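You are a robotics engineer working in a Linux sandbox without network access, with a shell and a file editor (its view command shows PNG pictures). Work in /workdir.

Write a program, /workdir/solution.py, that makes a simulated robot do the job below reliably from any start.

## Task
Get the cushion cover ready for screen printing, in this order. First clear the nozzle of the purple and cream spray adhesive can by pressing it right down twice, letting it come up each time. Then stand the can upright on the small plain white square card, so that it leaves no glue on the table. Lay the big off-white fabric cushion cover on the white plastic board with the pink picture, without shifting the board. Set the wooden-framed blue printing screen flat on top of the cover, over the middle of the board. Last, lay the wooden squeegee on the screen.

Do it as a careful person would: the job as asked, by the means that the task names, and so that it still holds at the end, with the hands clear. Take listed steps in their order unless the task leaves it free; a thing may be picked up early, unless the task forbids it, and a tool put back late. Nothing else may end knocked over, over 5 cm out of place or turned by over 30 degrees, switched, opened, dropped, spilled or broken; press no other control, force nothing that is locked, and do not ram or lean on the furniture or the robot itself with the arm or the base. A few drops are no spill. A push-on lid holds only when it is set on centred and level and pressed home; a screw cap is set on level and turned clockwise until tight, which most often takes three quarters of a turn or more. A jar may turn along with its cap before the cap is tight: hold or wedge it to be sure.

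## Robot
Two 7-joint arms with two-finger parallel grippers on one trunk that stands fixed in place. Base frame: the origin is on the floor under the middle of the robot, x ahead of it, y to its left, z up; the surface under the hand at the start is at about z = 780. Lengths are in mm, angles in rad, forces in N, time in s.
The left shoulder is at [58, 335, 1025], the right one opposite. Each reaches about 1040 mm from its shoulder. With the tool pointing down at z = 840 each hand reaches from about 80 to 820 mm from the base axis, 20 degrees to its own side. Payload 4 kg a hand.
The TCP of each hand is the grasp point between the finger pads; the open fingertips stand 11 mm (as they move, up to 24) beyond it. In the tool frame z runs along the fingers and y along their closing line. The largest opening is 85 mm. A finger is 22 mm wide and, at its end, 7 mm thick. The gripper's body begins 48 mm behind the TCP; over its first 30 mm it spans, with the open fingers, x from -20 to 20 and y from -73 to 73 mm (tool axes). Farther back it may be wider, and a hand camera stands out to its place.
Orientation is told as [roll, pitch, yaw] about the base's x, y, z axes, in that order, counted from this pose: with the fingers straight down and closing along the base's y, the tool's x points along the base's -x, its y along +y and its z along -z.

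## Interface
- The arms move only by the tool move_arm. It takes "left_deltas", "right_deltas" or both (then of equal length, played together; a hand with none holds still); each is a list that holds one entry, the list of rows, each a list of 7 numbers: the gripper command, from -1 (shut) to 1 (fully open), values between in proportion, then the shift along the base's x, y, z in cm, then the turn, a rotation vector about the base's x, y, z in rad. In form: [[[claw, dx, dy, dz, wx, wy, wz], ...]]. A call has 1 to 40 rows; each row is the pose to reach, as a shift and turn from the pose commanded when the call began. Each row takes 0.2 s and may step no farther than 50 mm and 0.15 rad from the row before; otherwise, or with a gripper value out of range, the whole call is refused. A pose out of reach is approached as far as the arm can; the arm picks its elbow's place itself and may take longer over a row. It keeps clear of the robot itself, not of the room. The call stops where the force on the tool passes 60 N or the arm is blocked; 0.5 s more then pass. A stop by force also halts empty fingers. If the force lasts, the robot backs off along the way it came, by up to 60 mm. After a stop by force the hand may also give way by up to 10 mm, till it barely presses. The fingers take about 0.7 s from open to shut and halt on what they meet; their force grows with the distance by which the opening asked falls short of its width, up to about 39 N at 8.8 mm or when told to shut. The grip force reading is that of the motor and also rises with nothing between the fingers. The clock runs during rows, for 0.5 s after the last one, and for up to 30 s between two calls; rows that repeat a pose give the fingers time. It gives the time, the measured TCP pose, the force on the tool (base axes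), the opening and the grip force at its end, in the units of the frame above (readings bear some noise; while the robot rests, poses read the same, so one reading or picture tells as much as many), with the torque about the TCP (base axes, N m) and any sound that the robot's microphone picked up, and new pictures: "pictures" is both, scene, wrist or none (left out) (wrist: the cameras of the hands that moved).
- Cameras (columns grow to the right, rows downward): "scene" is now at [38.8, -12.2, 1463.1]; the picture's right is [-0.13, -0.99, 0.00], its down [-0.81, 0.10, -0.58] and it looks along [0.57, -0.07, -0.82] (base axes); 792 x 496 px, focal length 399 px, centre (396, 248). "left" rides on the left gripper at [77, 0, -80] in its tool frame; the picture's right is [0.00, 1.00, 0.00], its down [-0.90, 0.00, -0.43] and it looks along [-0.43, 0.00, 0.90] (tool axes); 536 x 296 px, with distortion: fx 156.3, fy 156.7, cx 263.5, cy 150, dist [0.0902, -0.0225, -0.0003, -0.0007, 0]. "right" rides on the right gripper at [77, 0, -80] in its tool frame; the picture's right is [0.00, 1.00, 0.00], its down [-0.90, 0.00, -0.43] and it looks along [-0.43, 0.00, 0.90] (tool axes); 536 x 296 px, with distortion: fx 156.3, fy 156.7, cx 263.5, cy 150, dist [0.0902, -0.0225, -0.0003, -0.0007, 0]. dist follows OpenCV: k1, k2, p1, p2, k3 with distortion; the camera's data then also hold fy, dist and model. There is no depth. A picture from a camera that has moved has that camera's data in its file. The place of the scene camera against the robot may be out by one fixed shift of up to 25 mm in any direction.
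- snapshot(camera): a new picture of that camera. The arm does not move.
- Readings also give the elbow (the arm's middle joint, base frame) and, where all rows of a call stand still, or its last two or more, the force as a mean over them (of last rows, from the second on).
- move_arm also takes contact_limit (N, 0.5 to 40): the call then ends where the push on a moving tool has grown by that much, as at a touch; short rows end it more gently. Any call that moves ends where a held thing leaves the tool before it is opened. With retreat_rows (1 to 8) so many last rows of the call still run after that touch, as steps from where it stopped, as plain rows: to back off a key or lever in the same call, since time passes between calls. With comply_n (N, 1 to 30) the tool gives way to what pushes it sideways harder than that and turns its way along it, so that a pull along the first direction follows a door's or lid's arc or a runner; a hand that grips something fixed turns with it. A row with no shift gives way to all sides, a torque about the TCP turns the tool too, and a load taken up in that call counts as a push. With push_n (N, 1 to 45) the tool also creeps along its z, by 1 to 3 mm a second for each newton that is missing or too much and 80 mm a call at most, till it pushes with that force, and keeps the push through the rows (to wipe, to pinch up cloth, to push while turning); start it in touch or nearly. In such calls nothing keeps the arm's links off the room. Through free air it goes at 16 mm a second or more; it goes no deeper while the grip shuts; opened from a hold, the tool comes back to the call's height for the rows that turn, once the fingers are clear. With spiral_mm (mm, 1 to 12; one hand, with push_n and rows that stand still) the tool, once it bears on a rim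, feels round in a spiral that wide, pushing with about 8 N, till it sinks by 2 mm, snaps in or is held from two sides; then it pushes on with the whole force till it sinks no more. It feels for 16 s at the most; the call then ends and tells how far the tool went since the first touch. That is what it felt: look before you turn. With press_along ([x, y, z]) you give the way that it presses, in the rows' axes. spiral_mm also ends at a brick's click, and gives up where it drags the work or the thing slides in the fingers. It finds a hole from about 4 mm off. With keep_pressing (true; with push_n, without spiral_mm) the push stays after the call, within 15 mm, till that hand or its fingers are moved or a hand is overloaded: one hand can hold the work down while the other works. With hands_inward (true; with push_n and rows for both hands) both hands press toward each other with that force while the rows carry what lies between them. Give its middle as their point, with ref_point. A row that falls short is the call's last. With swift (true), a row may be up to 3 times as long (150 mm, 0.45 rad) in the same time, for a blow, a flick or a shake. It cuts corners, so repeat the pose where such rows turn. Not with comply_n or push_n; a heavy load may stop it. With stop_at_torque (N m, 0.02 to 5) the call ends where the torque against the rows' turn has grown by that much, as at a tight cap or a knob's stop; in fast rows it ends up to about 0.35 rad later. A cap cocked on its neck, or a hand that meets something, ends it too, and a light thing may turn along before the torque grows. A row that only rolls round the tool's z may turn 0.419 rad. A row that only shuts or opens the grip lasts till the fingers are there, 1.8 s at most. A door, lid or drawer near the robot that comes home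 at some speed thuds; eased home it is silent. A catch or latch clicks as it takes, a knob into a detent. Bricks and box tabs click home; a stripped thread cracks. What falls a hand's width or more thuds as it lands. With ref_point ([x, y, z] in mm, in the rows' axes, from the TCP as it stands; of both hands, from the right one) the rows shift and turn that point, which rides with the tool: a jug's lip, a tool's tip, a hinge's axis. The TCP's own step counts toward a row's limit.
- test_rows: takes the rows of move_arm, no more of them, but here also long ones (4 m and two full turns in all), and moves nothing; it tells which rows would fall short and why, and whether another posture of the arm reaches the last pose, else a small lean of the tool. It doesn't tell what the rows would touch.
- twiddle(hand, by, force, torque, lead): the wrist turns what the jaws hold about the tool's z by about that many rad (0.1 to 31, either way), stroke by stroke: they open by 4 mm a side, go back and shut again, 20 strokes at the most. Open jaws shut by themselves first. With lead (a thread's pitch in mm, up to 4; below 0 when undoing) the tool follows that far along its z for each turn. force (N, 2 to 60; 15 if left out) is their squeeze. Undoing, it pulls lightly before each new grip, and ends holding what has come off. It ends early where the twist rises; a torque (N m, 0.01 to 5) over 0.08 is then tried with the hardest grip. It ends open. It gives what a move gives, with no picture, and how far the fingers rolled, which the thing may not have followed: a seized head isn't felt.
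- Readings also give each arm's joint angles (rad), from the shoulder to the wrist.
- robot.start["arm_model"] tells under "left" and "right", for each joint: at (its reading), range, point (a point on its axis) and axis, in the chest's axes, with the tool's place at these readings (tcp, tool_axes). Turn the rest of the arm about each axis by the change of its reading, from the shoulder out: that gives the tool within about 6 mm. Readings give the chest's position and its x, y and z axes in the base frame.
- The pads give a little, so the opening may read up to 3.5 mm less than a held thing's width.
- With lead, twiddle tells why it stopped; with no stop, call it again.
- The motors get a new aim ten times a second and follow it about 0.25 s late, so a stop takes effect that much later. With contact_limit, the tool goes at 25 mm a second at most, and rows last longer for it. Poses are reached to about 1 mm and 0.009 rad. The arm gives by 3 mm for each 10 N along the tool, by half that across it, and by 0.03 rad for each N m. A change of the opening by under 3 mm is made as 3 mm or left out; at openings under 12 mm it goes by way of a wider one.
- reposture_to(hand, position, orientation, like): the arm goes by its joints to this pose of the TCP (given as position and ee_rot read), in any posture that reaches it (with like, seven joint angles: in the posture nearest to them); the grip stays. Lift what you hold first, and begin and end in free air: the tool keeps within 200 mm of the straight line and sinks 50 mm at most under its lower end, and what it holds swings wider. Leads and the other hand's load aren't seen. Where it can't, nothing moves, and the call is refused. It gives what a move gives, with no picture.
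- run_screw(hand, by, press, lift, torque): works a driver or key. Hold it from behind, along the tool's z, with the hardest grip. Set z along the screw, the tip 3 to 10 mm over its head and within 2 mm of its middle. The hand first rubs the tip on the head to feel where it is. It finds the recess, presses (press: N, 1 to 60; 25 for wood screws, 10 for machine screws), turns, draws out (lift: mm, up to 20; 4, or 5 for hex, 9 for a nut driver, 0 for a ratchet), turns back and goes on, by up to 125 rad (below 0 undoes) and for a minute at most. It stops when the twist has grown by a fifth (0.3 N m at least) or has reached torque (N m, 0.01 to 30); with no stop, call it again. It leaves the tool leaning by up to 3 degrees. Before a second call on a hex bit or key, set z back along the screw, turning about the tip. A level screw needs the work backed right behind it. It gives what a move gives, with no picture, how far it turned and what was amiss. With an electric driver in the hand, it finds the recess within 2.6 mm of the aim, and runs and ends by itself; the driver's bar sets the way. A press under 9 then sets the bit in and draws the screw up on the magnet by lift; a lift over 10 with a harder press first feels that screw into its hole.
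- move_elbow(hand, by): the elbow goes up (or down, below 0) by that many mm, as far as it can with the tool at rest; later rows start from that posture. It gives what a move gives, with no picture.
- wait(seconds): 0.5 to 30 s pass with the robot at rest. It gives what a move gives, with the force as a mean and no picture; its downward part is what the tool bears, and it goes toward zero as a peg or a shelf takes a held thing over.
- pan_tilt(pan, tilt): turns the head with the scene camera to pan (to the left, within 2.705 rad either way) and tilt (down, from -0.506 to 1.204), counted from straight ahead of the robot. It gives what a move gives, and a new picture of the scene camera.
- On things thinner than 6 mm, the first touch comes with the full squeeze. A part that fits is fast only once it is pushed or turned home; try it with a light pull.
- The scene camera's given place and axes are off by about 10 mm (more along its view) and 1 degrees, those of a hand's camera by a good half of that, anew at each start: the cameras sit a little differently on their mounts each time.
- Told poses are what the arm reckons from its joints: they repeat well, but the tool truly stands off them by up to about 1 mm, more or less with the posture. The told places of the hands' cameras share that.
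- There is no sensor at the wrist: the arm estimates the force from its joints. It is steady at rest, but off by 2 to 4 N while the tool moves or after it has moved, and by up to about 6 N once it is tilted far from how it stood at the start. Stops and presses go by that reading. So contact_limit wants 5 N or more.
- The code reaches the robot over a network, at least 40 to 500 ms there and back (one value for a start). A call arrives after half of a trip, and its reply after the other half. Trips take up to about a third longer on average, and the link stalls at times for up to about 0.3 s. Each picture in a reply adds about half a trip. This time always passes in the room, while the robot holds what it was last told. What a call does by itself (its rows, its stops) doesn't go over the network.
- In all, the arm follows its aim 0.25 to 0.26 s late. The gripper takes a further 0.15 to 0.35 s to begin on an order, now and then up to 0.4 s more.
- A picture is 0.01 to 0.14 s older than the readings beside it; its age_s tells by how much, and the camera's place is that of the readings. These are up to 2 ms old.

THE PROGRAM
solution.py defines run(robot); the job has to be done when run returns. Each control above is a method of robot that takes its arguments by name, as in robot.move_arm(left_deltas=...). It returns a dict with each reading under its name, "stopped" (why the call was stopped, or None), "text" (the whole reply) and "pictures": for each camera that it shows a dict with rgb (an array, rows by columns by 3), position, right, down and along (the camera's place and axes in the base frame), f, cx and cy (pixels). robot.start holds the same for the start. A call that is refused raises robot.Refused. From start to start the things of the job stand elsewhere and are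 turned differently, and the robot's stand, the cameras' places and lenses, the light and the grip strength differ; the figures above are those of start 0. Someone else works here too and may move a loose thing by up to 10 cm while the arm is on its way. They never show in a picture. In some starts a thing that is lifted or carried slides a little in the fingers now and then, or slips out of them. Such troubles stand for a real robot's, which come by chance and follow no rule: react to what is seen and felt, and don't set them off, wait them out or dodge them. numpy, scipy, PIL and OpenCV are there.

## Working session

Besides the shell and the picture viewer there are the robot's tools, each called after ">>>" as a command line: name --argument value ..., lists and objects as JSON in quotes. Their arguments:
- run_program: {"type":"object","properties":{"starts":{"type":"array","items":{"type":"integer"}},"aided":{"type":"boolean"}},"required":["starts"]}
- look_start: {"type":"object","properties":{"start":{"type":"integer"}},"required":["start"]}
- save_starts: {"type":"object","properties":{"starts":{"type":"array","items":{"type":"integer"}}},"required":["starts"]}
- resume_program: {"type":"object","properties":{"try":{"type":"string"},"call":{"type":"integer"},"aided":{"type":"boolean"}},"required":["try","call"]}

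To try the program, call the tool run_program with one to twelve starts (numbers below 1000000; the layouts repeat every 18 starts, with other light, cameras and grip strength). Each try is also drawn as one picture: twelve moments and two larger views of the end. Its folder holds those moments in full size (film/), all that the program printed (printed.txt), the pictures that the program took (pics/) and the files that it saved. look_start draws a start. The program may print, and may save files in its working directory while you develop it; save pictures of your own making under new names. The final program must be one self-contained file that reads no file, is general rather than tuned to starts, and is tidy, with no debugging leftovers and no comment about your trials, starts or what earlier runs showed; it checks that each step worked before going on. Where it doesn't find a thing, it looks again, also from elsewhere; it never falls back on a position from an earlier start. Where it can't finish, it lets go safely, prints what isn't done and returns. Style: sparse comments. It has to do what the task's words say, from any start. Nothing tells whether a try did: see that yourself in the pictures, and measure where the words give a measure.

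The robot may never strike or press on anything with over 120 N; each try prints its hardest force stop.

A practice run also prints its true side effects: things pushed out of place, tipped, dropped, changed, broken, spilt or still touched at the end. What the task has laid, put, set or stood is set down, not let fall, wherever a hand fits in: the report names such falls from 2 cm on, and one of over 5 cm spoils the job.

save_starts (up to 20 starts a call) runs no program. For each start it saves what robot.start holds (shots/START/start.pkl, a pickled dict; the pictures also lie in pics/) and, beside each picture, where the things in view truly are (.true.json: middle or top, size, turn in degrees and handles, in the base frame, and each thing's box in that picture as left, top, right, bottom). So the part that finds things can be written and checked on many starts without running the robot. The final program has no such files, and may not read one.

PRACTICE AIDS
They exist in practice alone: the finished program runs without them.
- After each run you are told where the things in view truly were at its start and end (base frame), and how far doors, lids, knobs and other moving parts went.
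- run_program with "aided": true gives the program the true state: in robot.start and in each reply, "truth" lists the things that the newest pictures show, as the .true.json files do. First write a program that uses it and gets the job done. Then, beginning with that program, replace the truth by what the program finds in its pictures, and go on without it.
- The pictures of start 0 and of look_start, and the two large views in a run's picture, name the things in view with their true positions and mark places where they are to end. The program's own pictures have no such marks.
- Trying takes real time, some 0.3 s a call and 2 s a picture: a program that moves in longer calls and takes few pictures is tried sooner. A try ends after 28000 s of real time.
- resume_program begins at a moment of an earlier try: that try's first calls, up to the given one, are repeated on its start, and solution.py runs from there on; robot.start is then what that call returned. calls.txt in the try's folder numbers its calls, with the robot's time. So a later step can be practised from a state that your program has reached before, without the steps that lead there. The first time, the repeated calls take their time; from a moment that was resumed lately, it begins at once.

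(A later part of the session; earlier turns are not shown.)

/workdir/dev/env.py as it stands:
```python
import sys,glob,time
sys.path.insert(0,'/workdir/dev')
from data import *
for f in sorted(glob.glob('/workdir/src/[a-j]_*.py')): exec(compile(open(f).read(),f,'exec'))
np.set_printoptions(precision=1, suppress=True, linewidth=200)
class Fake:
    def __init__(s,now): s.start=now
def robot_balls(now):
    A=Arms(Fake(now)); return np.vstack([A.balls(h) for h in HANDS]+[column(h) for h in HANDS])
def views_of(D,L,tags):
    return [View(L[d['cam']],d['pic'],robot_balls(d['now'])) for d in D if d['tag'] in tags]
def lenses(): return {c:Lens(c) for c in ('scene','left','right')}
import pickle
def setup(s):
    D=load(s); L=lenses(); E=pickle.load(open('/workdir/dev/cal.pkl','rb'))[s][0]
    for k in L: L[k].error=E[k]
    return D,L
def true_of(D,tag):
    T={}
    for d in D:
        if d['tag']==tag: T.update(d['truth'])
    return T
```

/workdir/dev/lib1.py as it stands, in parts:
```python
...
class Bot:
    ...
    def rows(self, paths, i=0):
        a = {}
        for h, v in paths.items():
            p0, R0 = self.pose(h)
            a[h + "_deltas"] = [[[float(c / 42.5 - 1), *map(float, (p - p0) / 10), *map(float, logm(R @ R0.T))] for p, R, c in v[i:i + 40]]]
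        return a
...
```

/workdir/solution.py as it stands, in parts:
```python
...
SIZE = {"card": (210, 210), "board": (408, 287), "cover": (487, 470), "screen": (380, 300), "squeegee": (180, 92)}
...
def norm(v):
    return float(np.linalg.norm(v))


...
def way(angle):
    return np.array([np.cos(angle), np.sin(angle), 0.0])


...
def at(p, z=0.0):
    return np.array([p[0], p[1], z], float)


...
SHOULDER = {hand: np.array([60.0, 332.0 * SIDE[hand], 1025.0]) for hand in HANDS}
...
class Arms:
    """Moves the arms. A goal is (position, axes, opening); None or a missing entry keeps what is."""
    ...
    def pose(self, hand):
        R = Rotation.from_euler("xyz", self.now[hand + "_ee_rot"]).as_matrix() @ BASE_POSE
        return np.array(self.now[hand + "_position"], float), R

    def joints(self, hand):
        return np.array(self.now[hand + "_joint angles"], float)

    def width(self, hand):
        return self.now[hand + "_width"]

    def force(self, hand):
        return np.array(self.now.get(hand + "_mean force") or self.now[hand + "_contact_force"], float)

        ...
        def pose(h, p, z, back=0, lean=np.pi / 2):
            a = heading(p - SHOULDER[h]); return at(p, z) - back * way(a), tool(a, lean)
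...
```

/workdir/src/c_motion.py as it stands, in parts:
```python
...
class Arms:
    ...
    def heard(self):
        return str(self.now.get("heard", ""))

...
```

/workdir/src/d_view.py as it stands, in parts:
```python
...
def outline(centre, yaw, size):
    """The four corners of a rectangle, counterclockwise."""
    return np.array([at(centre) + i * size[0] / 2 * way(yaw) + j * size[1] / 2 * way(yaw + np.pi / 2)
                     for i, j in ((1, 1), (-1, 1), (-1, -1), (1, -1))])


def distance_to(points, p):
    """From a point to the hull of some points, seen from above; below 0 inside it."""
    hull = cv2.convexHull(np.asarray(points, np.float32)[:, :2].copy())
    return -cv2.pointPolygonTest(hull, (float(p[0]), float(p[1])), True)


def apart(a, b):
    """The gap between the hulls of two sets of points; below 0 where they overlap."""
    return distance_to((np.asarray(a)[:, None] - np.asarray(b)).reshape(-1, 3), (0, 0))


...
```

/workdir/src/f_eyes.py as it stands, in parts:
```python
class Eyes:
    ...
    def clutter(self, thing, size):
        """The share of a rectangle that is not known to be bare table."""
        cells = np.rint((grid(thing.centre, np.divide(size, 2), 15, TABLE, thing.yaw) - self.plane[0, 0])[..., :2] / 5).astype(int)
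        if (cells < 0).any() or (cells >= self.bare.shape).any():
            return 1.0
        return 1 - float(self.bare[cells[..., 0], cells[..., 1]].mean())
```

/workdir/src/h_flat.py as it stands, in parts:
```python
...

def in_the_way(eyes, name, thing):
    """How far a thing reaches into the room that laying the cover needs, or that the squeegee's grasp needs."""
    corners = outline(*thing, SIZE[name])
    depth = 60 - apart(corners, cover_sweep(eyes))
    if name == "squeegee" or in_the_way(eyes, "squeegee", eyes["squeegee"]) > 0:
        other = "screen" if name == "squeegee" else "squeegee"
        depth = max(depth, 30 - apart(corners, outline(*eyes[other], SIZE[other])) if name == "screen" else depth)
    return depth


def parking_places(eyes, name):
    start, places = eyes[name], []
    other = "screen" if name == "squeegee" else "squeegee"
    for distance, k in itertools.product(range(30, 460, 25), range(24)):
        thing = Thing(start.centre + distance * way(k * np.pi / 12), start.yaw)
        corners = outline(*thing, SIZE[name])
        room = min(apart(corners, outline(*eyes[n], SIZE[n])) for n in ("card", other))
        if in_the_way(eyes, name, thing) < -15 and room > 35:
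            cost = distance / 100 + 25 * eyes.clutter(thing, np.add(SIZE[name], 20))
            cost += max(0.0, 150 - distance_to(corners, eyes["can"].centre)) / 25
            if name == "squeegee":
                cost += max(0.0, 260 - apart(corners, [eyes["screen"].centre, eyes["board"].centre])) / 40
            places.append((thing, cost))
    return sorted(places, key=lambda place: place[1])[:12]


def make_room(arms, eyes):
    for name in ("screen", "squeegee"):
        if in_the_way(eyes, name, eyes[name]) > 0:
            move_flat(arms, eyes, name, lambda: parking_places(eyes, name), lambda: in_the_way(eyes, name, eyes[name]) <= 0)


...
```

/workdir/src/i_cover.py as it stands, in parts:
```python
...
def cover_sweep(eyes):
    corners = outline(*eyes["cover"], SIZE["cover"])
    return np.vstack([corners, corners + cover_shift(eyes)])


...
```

```bash
cd /workdir && python - <<'E'
s=open('src/h_flat.py').read()
a=s.index('def in_the_way'); b=s.index('def make_room')
s=s[:a]+'''def in_the_way(eyes, name, thing):
    """How far a thing reaches into the room that is needed to lay the cover, or to pick up the squeegee for that."""
    corners = outline(*thing, SIZE[name])
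    depth = 60 - apart(corners, cover_sweep(eyes))
    if name == "screen" and in_the_way(eyes, "squeegee", eyes["squeegee"]) > 0:
        depth = max(depth, 28 - apart(corners, outline(*eyes["squeegee"], SIZE["squeegee"])))
    return depth


def parking_places(eyes, name):
    """Free places on the table for a thing that is in the way, with costs."""
    start, places = eyes[name], []
    other, turns = ("screen", (0, 0.8, -0.8, 1.57, -1.57)) if name == "squeegee" else ("squeegee", (0,))
    for distance, k, turn in itertools.product(range(30, 480, 25), range(24), turns):
        thing = Thing(start.centre + distance * way(k * np.pi / 12), start.yaw + turn)
        corners = outline(*thing, SIZE[name])
        if in_the_way(eyes, name, thing) < -12 and min(apart(corners, outline(*eyes[n], SIZE[n])) for n in ("card", other)) > 38:
            cost = distance / 100 + 0.4 * abs(turn) + 25 * eyes.clutter(thing, np.add(SIZE[name], 20))
            cost += max(0.0, 150 - distance_to(corners, eyes["can"].centre)) / 25
            if name == "squeegee":
                cost += max(0.0, 220 - apart(corners, [eyes["screen"].centre, eyes["board"].centre])) / 60
                cost += max(0.0, min(norm(at(thing.centre - s)) for s in SHOULDER.values()) - 670) / 40
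            places.append((thing, cost))
    return sorted(places, key=lambda place: place[1])[:40]


'''+s[b:]
open('src/h_flat.py','w').write(s)
E
export OMP_NUM_THREADS=1; (python dev/p1.py 0 6 7 9 > /tmp/a.txt 2>&1 &  python dev/p1.py 11 12 13 16 > /tmp/b.txt 2>&1; wait); cat /tmp/a.txt /tmp/b.txt | sed 's/press.*stand[^|]*|//; s/| l:.*s |/|/'
cat > dev/dbg.py <<'E'


# ---- development trace
import functools, time, pickle
np.set_printoptions(precision=0, suppress=True, linewidth=200)
_A = []
_log = open('trace.txt', 'w')
def _say(*x):
    print('%.0f' % _A[0].now['time_s'] if _A else '', *x, file=_log, flush=True)
def _f(x):
    if isinstance(x, Thing): return '(%.0f,%.0f,%.0f)' % (x.centre[0], x.centre[1], np.degrees(x.yaw))
    if isinstance(x, np.ndarray): return str(x) if x.size <= 3 else '.'
    if isinstance(x, (float, np.floating)): return '%.2f' % x
    if isinstance(x, dict): return '{' + ' '.join(k[0] + ':' + _f(v) for k, v in x.items()) + '}'
    if isinstance(x, (tuple, list)): return '(' + ' '.join(map(_f, x)) + ')' if len(x) < 8 else '[%d]' % len(x)
    if isinstance(x, (str, int, bool, np.bool_, type(None))): return str(x)
    return ''
def _wrap(owner, name, args=True):
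    fn = owner[name] if isinstance(owner, dict) else getattr(owner, name)
    @functools.wraps(fn)
    def w(*a, **k):
        t = time.process_time()
        try: r = fn(*a, **k)
        except Exception as e:
            _say(name, 'RAISED', repr(e)[:150]); raise
        t = time.process_time() - t
        _say(name, ' '.join(filter(None, map(_f, a))) if args else '', '->', _f(r), '%.0fs' % t if t > 2 else '')
        return r
    owner.__setitem__(name, w) if isinstance(owner, dict) else setattr(owner, name, w)
for _n in ('calibrate', 'search', 'search_can', 'plan_press', 'plan_stand', 'plan_move', 'droop', 'plan_drag', 'pinch_up', 'draw_cover', 'can_drop'):
    if _n in globals(): _wrap(globals(), _n, False)
for _o, _n in ((Eyes, 'spot'), (Arms, 'lower'), (Arms, 'reachable')): _wrap(_o, _n, _n != 'reachable')
_init, _play, _swing = Arms.__init__, Arms.play, Arms.swing
def _state(s, hands):
    return ' '.join('%s%s F%s w%.1f el%.0f' % (h[0], s.pose(h)[0], s.force(h), s.width(h), s.now[h + '_elbow'][2]) for h in hands)
def _i(s, r): _init(s, r); _A.append(s)
def _p(s, rows, **o):
    r = _play(s, rows, **o)
    _say('  play', len(next(iter(rows.values()))), _state(s, rows), 'err', *['%.0f' % norm(s.pose(h)[0] - v[-1][0]) for h, v in rows.items()], '' if r else 'STOP ' + str(s.now['stopped'] or 'short')[:70], s.heard(), 'g%.0f' % max(s.now[h + '_finger_force'] for h in rows))
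    return r
def _s(s, h, p, R, q):
    try: _swing(s, h, p, R, q)
    except Exception as e: _say('  swing RAISED', h, p, repr(e)[:150]); raise
    _say('  swing', _state(s, [h]), 'dq%.2f' % np.abs(s.joints(h) - q).max(), s.heard())
Arms.__init__, Arms.play, Arms.swing = _i, _p, _s
E
cat > mkd.sh <<'E'
#!/bin/bash
cd /workdir; cat src/[a-j]_*.py dev/dbg.py "$@" > solution.py; python -m py_compile solution.py && wc -l solution.py
E
chmod +x mkd.sh; ./mkd.sh
```

```text
0 12s  park scr l(0, -135) t0.0 l0.0 (33,125) | park squ l(0, 10) t3.1 l0.0 (33,125) | scr l(0, -135) t3.1 l0.0 turn 80 mis 0 | sq l(0, 10) t3.1 l0.0 turn 4
6 7s  park scr l(0, 135) t3.1 l0.0 (40,69) | park squ l(0, 10) t0.0 l0.0 (0,155) | scr l(0, 135) t0.0 l0.0 turn 91 mis 0 | sq l(0, 10) t3.1 l0.0 turn 0
7 7s  park scr l(0, -135) t0.0 l0.0 (33,125) | park squ l(0, 10) t0.0 l0.2 (40,149) | scr l(0, -135) t0.0 l0.0 turn -115 mis 0 | sq l(0, 10) t3.1 l-0.2 turn 0
9 8s  park scr l(0, -135) t3.1 l0.0 (77,134) | park squ l(0, 10) t0.0 l0.2 (56,56) | scr l(0, 135) t3.1 l0.0 turn 50 mis 0 | sq l(0, 10) t0.0 l0.2 turn -2
11 9s  park scr l(0, -135) t0.0 l0.0 (38,38) | park squ l(0, 10) t0.0 l0.2 (40,149) | scr l(0, -135) t0.0 l0.0 turn 14 mis -0 | sq l(0, 10) t3.1 l-0.2 turn -0
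12 13s  park scr l(0, 135) t3.1 l0.0 (0,205) | park squ l(0, 10) t0.0 l0.0 (40,149) | scr l(0, 135) t3.1 l0.0 turn 0 mis 0 | sq l(0, 10) t0.0 l0.0 turn 0
13 9s  park scr l(0, 135) t3.1 l0.0 (0,155) | park squ l(0, 10) t3.1 l-0.4 (0,155) | scr l(0, 135) t0.0 l0.0 turn 67 mis -15 | sq l(0, 10) t3.1 l-0.4 turn 0
16 8s  park scr r(0, 135) t3.1 l0.8 (-7,-28) | park squ r(0, 10) t3.1 l0.0 (-52,-90) | scr r(0, 135) t3.1 l0.8 turn 5 mis 0 | sq l(0, 10) t0.0 l0.8 turn 48
1453 solution.py
```

```bash
cd /workdir && wc -l src/* dev/dbg.py
```

```text
   90 src/a_head.py
  127 src/b_arm.py
  176 src/c_motion.py
  164 src/d_view.py
  170 src/e_find.py
  116 src/f_eyes.py
  140 src/g_can.py
  191 src/h_flat.py
  202 src/i_cover.py
   32 src/j_run.py
   45 dev/dbg.py
 1453 total
```

>>> run_program --starts '[0,2,3,4,5,10,13,14,16]'

```text
start 0: the program ran to its end; ended at 299 s after 177 calls; force stops 0; side effects: none; picture: runs/011_start0/film.png
truly, at the start (base frame, mm): spray nozzle middle [784.0, 55.0, 1009.0], slid to -0.0 (shut 0.0, open 3.0); spray adhesive can middle [784.0, 55.0, 888.0], turned -113.0 degrees; test card middle [983.0, -60.0, 781.0], turned 106.0 degrees; calico cushion cover middle [483.0, -464.0, 781.0], its own corners [[726.0, -703.0, 782.0], [727.0, -233.0, 781.0], [240.0, -233.0, 782.0], [239.0, -700.0, 782.0]], 100% lying open; plastic board middle [446.0, -48.0, 781.0], turned -101.0 degrees; printing screen middle [399.0, 346.0, 791.0], turned -1.0 degrees; squeegee middle [690.0, 244.0, 791.0], turned 90.0 degrees
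truly, at the end (base frame, mm): spray nozzle middle [960.0, -71.0, 1010.0], slid to -0.0 (shut 0.0, open 3.0); spray adhesive can middle [960.0, -71.0, 890.0], turned -126.0 degrees; test card middle [983.0, -60.0, 781.0], turned 106.0 degrees; calico cushion cover middle [456.0, -38.0, 782.0], its own corners [[700.0, -275.0, 782.0], [689.0, 179.0, 781.0], [223.0, 183.0, 781.0], [213.0, -273.0, 783.0]], 100% lying open; printing screen middle [444.0, -48.0, 795.0], turned 79.0 degrees; squeegee middle [445.0, -49.0, 796.0], turned 94.0 degrees
truly, parts that move: spray nozzle slides from 0 (shut) to 3 (open) mm: -0 at the start, -0 to -0 on the way, -0 at the end

start 2: the program ran to its end; ended at 400 s after 179 calls; force stops 0; side effects: none; picture: runs/011_start2/film.png
truly, at the start (base frame, mm): spray adhesive can middle [733.0, -6.0, 888.0], turned 80.0 degrees; test card middle [887.0, -199.0, 781.0], turned -4.0 degrees; calico cushion cover middle [433.0, -364.0, 781.0], its own corners [[676.0, -603.0, 782.0], [677.0, -133.0, 781.0], [190.0, -133.0, 782.0], [189.0, -600.0, 782.0]], 100% lying open; plastic board middle [346.0, 60.0, 781.0], turned 94.0 degrees; printing screen middle [400.0, 500.0, 791.0], turned -171.0 degrees; squeegee middle [640.0, 344.0, 791.0], turned 90.0 degrees
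truly, at the end (base frame, mm): spray nozzle middle [888.0, -198.0, 1010.0], slid to -0.0 (shut 0.0, open 3.0); spray adhesive can middle [888.0, -198.0, 890.0], turned 62.0 degrees; test card middle [887.0, -199.0, 781.0], turned -4.0 degrees; calico cushion cover middle [386.0, -156.0, 783.0], its own corners [[641.0, -374.0, 781.0], [607.0, 80.0, 788.0], [152.0, 62.0, 787.0], [155.0, -403.0, 782.0]], 98% lying open; plastic board middle [346.0, 60.0, 781.0], turned 94.0 degrees; printing screen middle [370.0, 602.0, 791.0], turned -171.0 degrees; squeegee middle [719.0, 366.0, 791.0], turned 136.0 degrees; masking tape roll middle [443.0, -679.0, 803.0], turned 110.0 degrees
truly, parts that move: spray nozzle slides from 0 (shut) to 3 (open) mm: -0 at the start, -0 to -0 on the way, -0 at the end
Stopped: the cover does not lie on the board. Not done: lay the cover on the board; set the screen on the cover; lay the squeegee on the screen.

start 3: the program ran to its end; ended at 260 s after 177 calls; force stops 0; side effects: none; picture: runs/011_start3/film.png
truly, at the start (base frame, mm): spray nozzle middle [750.0, 95.0, 1009.0], slid to -0.0 (shut 0.0, open 3.0); spray adhesive can middle [750.0, 95.0, 888.0], turned -80.0 degrees; test card middle [993.0, -157.0, 781.0], turned -12.0 degrees; calico cushion cover middle [433.0, -514.0, 781.0], its own corners [[676.0, -753.0, 782.0], [677.0, -283.0, 781.0], [190.0, -283.0, 782.0], [189.0, -750.0, 782.0]], 100% lying open; plastic board middle [353.0, -7.0, 781.0], turned 149.0 degrees; printing screen middle [374.0, 494.0, 791.0], turned -171.0 degrees; squeegee middle [640.0, 194.0, 791.0], turned 90.0 degrees
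truly, at the end (base frame, mm): spray nozzle middle [970.0, -170.0, 1010.0], slid to -0.0 (shut 0.0, open 3.0); spray adhesive can middle [970.0, -170.0, 890.0], turned -105.0 degrees; test card middle [993.0, -157.0, 781.0], turned -12.0 degrees; calico cushion cover middle [368.0, -1.0, 782.0], its own corners [[614.0, -234.0, 783.0], [592.0, 227.0, 781.0], [154.0, 224.0, 759.0], [130.0, -236.0, 764.0]], 99% lying open; plastic board middle [353.0, -7.0, 781.0], turned 149.0 degrees; printing screen middle [353.0, -3.0, 795.0], turned 150.0 degrees; squeegee middle [358.0, -5.0, 796.0], turned 90.0 degrees
truly, parts that move: spray nozzle slides from 0 (shut) to 3 (open) mm: -0 at the start, -0 to -0 on the way, -0 at the end

start 4: the program ran to its end; ended at 268 s after 171 calls; force stops 0; side effects: none; picture: runs/011_start4/film.png
truly, at the start (base frame, mm): spray nozzle middle [797.0, 188.0, 1009.0], slid to -0.0 (shut 0.0, open 3.0); spray adhesive can middle [797.0, 188.0, 888.0], turned -154.0 degrees; test card middle [805.0, -9.0, 781.0], turned -82.0 degrees; calico cushion cover middle [433.0, -314.0, 781.0], its own corners [[676.0, -553.0, 782.0], [677.0, -83.0, 781.0], [191.0, -83.0, 782.0], [189.0, -550.0, 782.0]], 100% lying open; plastic board middle [331.0, 171.0, 781.0], turned -91.0 degrees; printing screen middle [306.0, 647.0, 791.0], turned -168.0 degrees; squeegee middle [640.0, 394.0, 791.0], turned 90.0 degrees
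truly, at the end (base frame, mm): spray nozzle middle [811.0, -8.0, 1010.0], slid to -0.0 (shut 0.0, open 3.0); spray adhesive can middle [811.0, -8.0, 890.0], turned -166.0 degrees; test card middle [805.0, -9.0, 781.0], turned -82.0 degrees; calico cushion cover middle [353.0, 179.0, 782.0], its own corners [[596.0, -59.0, 781.0], [571.0, 391.0, 790.0], [137.0, 398.0, 744.0], [115.0, -53.0, 756.0]], 100% lying open; printing screen middle [331.0, 172.0, 795.0], turned 74.0 degrees; squeegee middle [332.0, 171.0, 796.0], turned 88.0 degrees; masking tape roll middle [443.0, -629.0, 803.0], turned 110.0 degrees
truly, parts that move: spray nozzle slides from 0 (shut) to 3 (open) mm: -0 at the start, -0 to -0 on the way, -0 at the end

start 5: the program ran to its end; ended at 293 s after 172 calls; force stops 0; side effects: none; picture: runs/011_start5/film.png
truly, at the start (base frame, mm): spray nozzle middle [874.0, 157.0, 1009.0], slid to -0.0 (shut 0.0, open 3.0); spray adhesive can middle [874.0, 157.0, 888.0], turned 114.0 degrees; test card middle [987.0, -42.0, 781.0], turned -118.0 degrees; calico cushion cover middle [483.0, -414.0, 781.0], its own corners [[726.0, -653.0, 782.0], [727.0, -183.0, 781.0], [241.0, -183.0, 782.0], [239.0, -650.0, 782.0]], 100% lying open; plastic board middle [488.0, -16.0, 781.0], turned -94.0 degrees; printing screen middle [400.0, 568.0, 791.0], turned -23.0 degrees; squeegee middle [690.0, 294.0, 791.0], turned 90.0 degrees
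truly, at the end (base frame, mm): spray nozzle middle [953.0, -60.0, 1010.0], slid to -0.0 (shut 0.0, open 3.0); spray adhesive can middle [953.0, -60.0, 890.0], turned 99.0 degrees; test card middle [987.0, -42.0, 781.0], turned -118.0 degrees; calico cushion cover middle [483.0, -8.0, 782.0], its own corners [[724.0, -248.0, 782.0], [720.0, 214.0, 781.0], [254.0, 214.0, 781.0], [237.0, -241.0, 782.0]], 100% lying open; printing screen middle [489.0, -15.0, 795.0], turned -94.0 degrees; squeegee middle [491.0, -18.0, 796.0], turned 86.0 degrees; masking tape roll middle [494.0, -729.0, 803.0], turned 110.0 degrees
truly, parts that move: spray nozzle slides from 0 (shut) to 3 (open) mm: -0 at the start, -0 to -0 on the way, -0 at the end

start 10: the program ran to its end; ended at 267 s after 172 calls; force stops 0; side effects: none; picture: runs/011_start10/film.png
truly, at the start (base frame, mm): spray nozzle middle [920.0, 75.0, 1009.0], slid to -0.0 (shut 0.0, open 3.0); spray adhesive can middle [920.0, 75.0, 888.0], turned 165.0 degrees; test card middle [698.0, -25.0, 781.0], turned 0.0 degrees; calico cushion cover middle [433.0, -364.0, 781.0], its own corners [[676.0, -603.0, 782.0], [677.0, -133.0, 781.0], [190.0, -133.0, 781.0], [189.0, -600.0, 782.0]], 100% lying open; plastic board middle [336.0, 96.0, 781.0], turned 94.0 degrees; printing screen middle [396.0, 434.0, 791.0], turned 90.0 degrees; squeegee middle [640.0, 344.0, 791.0], turned 90.0 degrees
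truly, at the end (base frame, mm): spray nozzle middle [744.0, -25.0, 1010.0], slid to -0.0 (shut 0.0, open 3.0); spray adhesive can middle [744.0, -25.0, 890.0], turned 153.0 degrees; test card middle [698.0, -25.0, 781.0], turned -1.0 degrees; calico cushion cover middle [349.0, 107.0, 782.0], its own corners [[588.0, -136.0, 783.0], [585.0, 324.0, 793.0], [137.0, 329.0, 741.0], [108.0, -119.0, 753.0]], 100% lying open; printing screen middle [338.0, 96.0, 795.0], turned 94.0 degrees; squeegee middle [340.0, 94.0, 796.0], turned 94.0 degrees; masking tape roll middle [443.0, -679.0, 803.0], turned 110.0 degrees
truly, parts that move: spray nozzle slides from 0 (shut) to 3 (open) mm: -0 at the start, -0 to -0 on the way, -0 at the end

start 13: the program ran to its end; ended at 303 s after 193 calls; force stops 0; side effects: none; picture: runs/011_start13/film.png
truly, at the start (base frame, mm): spray nozzle middle [803.0, 121.0, 1009.0], slid to -0.0 (shut 0.0, open 3.0); spray adhesive can middle [803.0, 121.0, 888.0], turned 6.0 degrees; test card middle [1007.0, -10.0, 781.0], turned -156.0 degrees; calico cushion cover middle [533.0, -314.0, 781.0], its own corners [[776.0, -553.0, 782.0], [777.0, -83.0, 781.0], [291.0, -83.0, 782.0], [289.0, -550.0, 782.0]], 100% lying open; plastic board middle [546.0, 134.0, 781.0], turned 90.0 degrees; printing screen middle [467.0, 519.0, 791.0], turned -172.0 degrees; squeegee middle [740.0, 394.0, 791.0], turned 90.0 degrees
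truly, at the end (base frame, mm): spray nozzle middle [970.0, -27.0, 1010.0], slid to -0.0 (shut 0.0, open 3.0); spray adhesive can middle [970.0, -27.0, 890.0], turned -6.0 degrees; test card middle [1007.0, -10.0, 781.0], turned -156.0 degrees; calico cushion cover middle [532.0, 141.0, 782.0], its own corners [[777.0, -96.0, 782.0], [766.0, 363.0, 781.0], [298.0, 363.0, 790.0], [290.0, -96.0, 783.0]], 100% lying open; printing screen middle [545.0, 132.0, 795.0], turned -105.0 degrees; squeegee middle [545.0, 131.0, 796.0], turned 90.0 degrees; masking tape roll middle [543.0, -629.0, 803.0], turned 110.0 degrees
truly, parts that move: spray nozzle slides from 0 (shut) to 3 (open) mm: -0 at the start, -0 to -0 on the way, -0 at the end

start 14: the program ran to its end; ended at 331 s after 190 calls; force stops 0; side effects: none; picture: runs/011_start14/film.png
truly, at the start (base frame, mm): spray nozzle middle [938.0, 134.0, 1009.0], slid to -0.0 (shut 0.0, open 3.0); spray adhesive can middle [938.0, 134.0, 888.0], turned -154.0 degrees; test card middle [919.0, -56.0, 781.0], turned -68.0 degrees; calico cushion cover middle [433.0, -314.0, 781.0], its own corners [[676.0, -553.0, 782.0], [677.0, -83.0, 781.0], [191.0, -83.0, 782.0], [189.0, -550.0, 782.0]], 100% lying open; plastic board middle [356.0, 177.0, 781.0], turned -90.0 degrees; printing screen middle [464.0, 663.0, 791.0], turned 90.0 degrees; squeegee middle [640.0, 394.0, 791.0], turned 90.0 degrees; masking tape roll middle [443.0, -629.0, 803.0], turned 110.0 degrees
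truly, at the end (base frame, mm): spray nozzle middle [910.0, -51.0, 1010.0], slid to -0.0 (shut 0.0, open 3.0); spray adhesive can middle [910.0, -51.0, 890.0], turned -166.0 degrees; test card middle [919.0, -56.0, 781.0], turned -68.0 degrees; calico cushion cover middle [374.0, 183.0, 782.0], its own corners [[615.0, -56.0, 783.0], [610.0, 405.0, 790.0], [152.0, 412.0, 768.0], [131.0, -48.0, 765.0]], 100% lying open; printing screen middle [356.0, 178.0, 795.0], turned 91.0 degrees; squeegee middle [357.0, 176.0, 796.0], turned 91.0 degrees; masking tape roll middle [443.0, -629.0, 803.0], turned 110.0 degrees
truly, parts that move: spray nozzle slides from 0 (shut) to 3 (open) mm: -0 at the start, -0 to -0 on the way, -0 at the end

start 16: the program ran to its end; ended at 260 s after 170 calls; force stops 0; side effects: spray can tipped; picture: runs/011_start16/film.png
truly, at the start (base frame, mm): spray nozzle middle [561.0, -107.0, 1009.0], slid to -0.0 (shut 0.0, open 3.0); spray adhesive can middle [561.0, -107.0, 888.0], turned -6.0 degrees; test card middle [328.0, 132.0, 781.0], turned 30.0 degrees; calico cushion cover middle [867.0, 514.0, 781.0], its own corners [[624.0, 753.0, 782.0], [623.0, 283.0, 781.0], [1110.0, 283.0, 782.0], [1111.0, 750.0, 782.0]], 100% lying open; plastic board middle [905.0, 121.0, 781.0], turned 93.0 degrees; printing screen middle [947.0, -326.0, 791.0], turned 88.0 degrees; squeegee middle [660.0, -194.0, 791.0], turned -90.0 degrees; rubber drum of the hand roller middle [320.0, -700.0, 801.0], turned to -0.2 degrees (shut -36000.0, open 36000.0); hand roller middle [321.0, -795.0, 797.0], turned -90.0 degrees
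truly, at the end (base frame, mm): spray nozzle middle [556.0, 5.0, 812.0], slid to -0.0 (shut 0.0, open 3.0); spray adhesive can middle [450.0, 64.0, 813.0], turned -123.0 degrees; test card middle [328.0, 132.0, 781.0], turned 30.0 degrees; calico cushion cover middle [875.0, 115.0, 783.0], its own corners [[633.0, 350.0, 781.0], [639.0, -117.0, 783.0], [1071.0, -48.0, 781.0], [1120.0, 347.0, 784.0]], 97% lying open; printing screen middle [907.0, 123.0, 795.0], turned 92.0 degrees; squeegee middle [907.0, 119.0, 796.0], turned 16.0 degrees
truly, parts that move: spray nozzle slides from 0 (shut) to 3 (open) mm: -0 at the start, -0 to -0 on the way, -0 at the end; rubber drum of the hand roller turns from -36000 (shut) to 36000 (open) degrees: -0.2 at the start, -0.2 to -0.2 on the way, -0.2 at the end
```

```bash
cd /workdir; grep -n plan_drag runs/011_start2/trace.txt | head -3; awk '/plan_drag/{f=1} f' runs/011_start2/trace.txt | grep -v 'search' | cut -c1-210 | head -75
```

```text
111:198 plan_drag  -> ({l:((left [ 644. -165.    0.] [1. 1. 0.] 69.00 -0.77 0.36) [0. 0. 0.]) r:((right [ 220. -165.    0.] [-1.  1.  0.] 69.00 0.79 -0.36) [0. 0. 0.])} ) 6s
137:251 plan_drag  -> ({l:((left [575.  52.   0.] [1. 1. 0.] 69.00 -0.73 0.00) [0. 0. 0.]) r:((right [174.  40.   0.] [-1.  1.  0.] 69.00 0.82 -0.18) [0. 0. 0.])} ) 6s
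146:282 plan_drag  -> ({l:((left [575.  52.   0.] [1. 1. 0.] 69.00 -0.73 0.00) [0. 0. 0.]) r:((right [174.  39.   0.] [-1.  1.  0.] 69.00 0.82 -0.18) [0. 0. 0.])} ) 6s
198 plan_drag  -> ({l:((left [ 644. -165.    0.] [1. 1. 0.] 69.00 -0.77 0.36) [0. 0. 0.]) r:((right [ 220. -165.    0.] [-1.  1.  0.] 69.00 0.79 -0.36) [0. 0. 0.])} ) 6s
210   swing l[ 664. -137.  913.] F[ 1. -1. -0.] w85.1 el1263 dq0.00 
215   swing r[ 199. -137.  914.] F[ 1. -1. -0.] w85.1 el1426 dq0.05 
215 spot cover -> (432,-370,0) 
215 spot board -> (345,60,5) 
220   play 4 l[ 664. -136.  830.] F[ 1.  1. -1.] w69.2 el1237 r[ 200. -138.  829.] F[-1. -2.  2.] w69.2 el1396 err 1 1   g0
221   play 3 l[ 664. -136.  804.] F[-1. -0. -0.] w69.2 el1225 r[ 200. -137.  805.] F[ 0. -1.  2.] w69.2 el1383 err 1 1   g0
224   play 11 l[ 640. -159.  808.] F[ 2. -0.  3.] w2.7 el1235 r[ 226. -159.  808.] F[-2.  1.  5.] w0.8 el1384 err 3 2   g21
224 pinch_up  -> True 
226   play 3 l[ 636. -160.  846.] F[-0. -0. -2.] w2.7 el1249 r[ 226. -160.  849.] F[-0. -2. -1.] w0.8 el1406 err 6 2   g21
228   play 5 l[605. -48. 846.] F[-1. -2. -1.] w2.7 el1304 r[195. -50. 852.] F[-0. -2. -0.] w0.8 el1394 err 6 1   g20
230   play 5 l[575.  63. 846.] F[-0. -1. -2.] w2.7 el1339 r[165.  60. 851.] F[ 1. -1. -0.] w0.0 el1374 err 5 1 STOP stopped in row 5 (right hand): the held thing left the tool; the comma  g17
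230 draw_cover  -> 0.26 
232   play 4 l[575.  63. 814.] F[-1. -2.  1.] w2.7 el1325 r[165.  60. 818.] F[-0. -1. -0.] w0.0 el1358 err 1 1   g17
235   play 8 l[600.  88. 886.] F[-1. -0. -1.] w30.0 el1346 r[140.  84. 890.] F[-0. -1. -2.] w30.0 el1385 err 0 1   g0
238   play 7 l[ 631. -130.  896.] F[ 0. -0. -2.] w30.0 el1281 r[ 218. -132.  896.] F[-1. -2. -2.] w30.0 el1419 err 1 0   g0
242   swing l[ 520.  450. 1150.] F[ 2.  0. -2.] w30.0 el1445 dq0.09 
244   play 3 l[ 520.  450. 1150.] F[ 2.  0. -2.] w85.1 el1445 err 0   g0
249   swing r[ 520. -451. 1150.] F[-1.  2. -0.] w30.0 el1445 dq0.20 
251   play 3 r[ 520. -450. 1150.] F[-1.  2. -1.] w85.1 el1445 err 1   g0
251 spot cover -> (381,-156,4) 
251 spot cover -> (381,-156,4) 
251 plan_drag  -> ({l:((left [575.  52.   0.] [1. 1. 0.] 69.00 -0.73 0.00) [0. 0. 0.]) r:((right [174.  40.   0.] [-1.  1.  0.] 69.00 0.82 -0.18) [0. 0. 0.])} ) 6s
265   swing l[598.  78. 911.] F[-2. -1.  1.] w85.1 el1323 dq0.03 
270   swing r[150.  65. 913.] F[ 0. -2.  1.] w85.1 el1397 dq0.05 
270 spot cover -> (379,-156,91) 
276   swing l[ 520.  450. 1150.] F[ 1.  0. -3.] w85.1 el1445 dq0.09 
282   swing r[ 520. -450. 1150.] F[0. 0. 2.] w85.1 el1445 dq0.21 
282 spot cover -> (381,-156,4) 
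282 plan_drag  -> ({l:((left [575.  52.   0.] [1. 1. 0.] 69.00 -0.73 0.00) [0. 0. 0.]) r:((right [174.  39.   0.] [-1.  1.  0.] 69.00 0.82 -0.18) [0. 0. 0.])} ) 6s
294   swing l[598.  78. 911.] F[-0.  1. -1.] w85.1 el1323 dq0.01 
299   swing r[150.  65. 913.] F[ 1. -2. -0.] w85.1 el1397 dq0.04 
299 spot cover -> (379,-156,91) 
305   swing l[ 520.  450. 1150.] F[ 0.  1. -1.] w85.1 el1445 dq0.11 
311   swing r[ 520. -450. 1150.] F[2. 1. 2.] w85.1 el1445 dq0.23 
311 spot cover -> (381,-156,4) 
311 plan_drag  -> ({l:((left [575.  52.   0.] [1. 1. 0.] 69.00 -0.73 0.00) [0. 0. 0.]) r:((right [174.  39.   0.] [-1.  1.  0.] 69.00 0.83 -0.18) [0. 0. 0.])} ) 6s
323   swing l[598.  77. 912.] F[-0. -1. -1.] w85.1 el1323 dq0.02 
328   swing r[150.  65. 913.] F[ 1. -2. -1.] w85.1 el1397 dq0.02 
328 spot cover -> (379,-156,90) 
334   swing l[ 520.  451. 1150.] F[ 2. -2. -2.] w85.1 el1445 dq0.12 
340   swing r[ 520. -450. 1150.] F[-0.  1.  1.] w85.1 el1445 dq0.16 
340 spot cover -> (381,-156,4) 
340 plan_drag  -> ({l:((left [575.  52.   0.] [1. 1. 0.] 69.00 -0.73 0.00) [0. 0. 0.]) r:((right [174.  39.   0.] [-1.  1.  0.] 69.00 0.82 -0.18) [0. 0. 0.])} ) 6s
352   swing l[598.  77. 911.] F[2. 0. 1.] w85.1 el1323 dq0.02 
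358   swing r[150.  64. 913.] F[ 0. -1.  0.] w85.1 el1397 dq0.03 
358 spot cover -> (379,-156,91) 
363   swing l[ 520.  451. 1150.] F[ 2. -3. -2.] w85.1 el1445 dq0.11 
369   swing r[ 519. -450. 1150.] F[-0. -1.  1.] w85.1 el1445 dq0.21 
369 spot cover -> (381,-156,4) 
369 plan_drag  -> ({l:((left [575.  52.   0.] [1. 1. 0.] 69.00 -0.73 0.00) [0. 0. 0.]) r:((right [174.  39.   0.] [-1.  1.  0.] 69.00 0.82 -0.18) [0. 0. 0.])} ) 8s
382   swing l[598.  77. 912.] F[-1. -0. -0.] w85.1 el1323 dq0.01 
388   swing r[150.  65. 913.] F[-0. -0.  0.] w85.1 el1397 dq0.03 
388 spot cover -> (379,-156,91) 
394   swing l[ 520.  450. 1150.] F[ 0. -2. -0.] w85.1 el1445 dq0.11 
400   swing r[ 520. -450. 1150.] F[-1.  1.  0.] w85.1 el1445 dq0.21 
```

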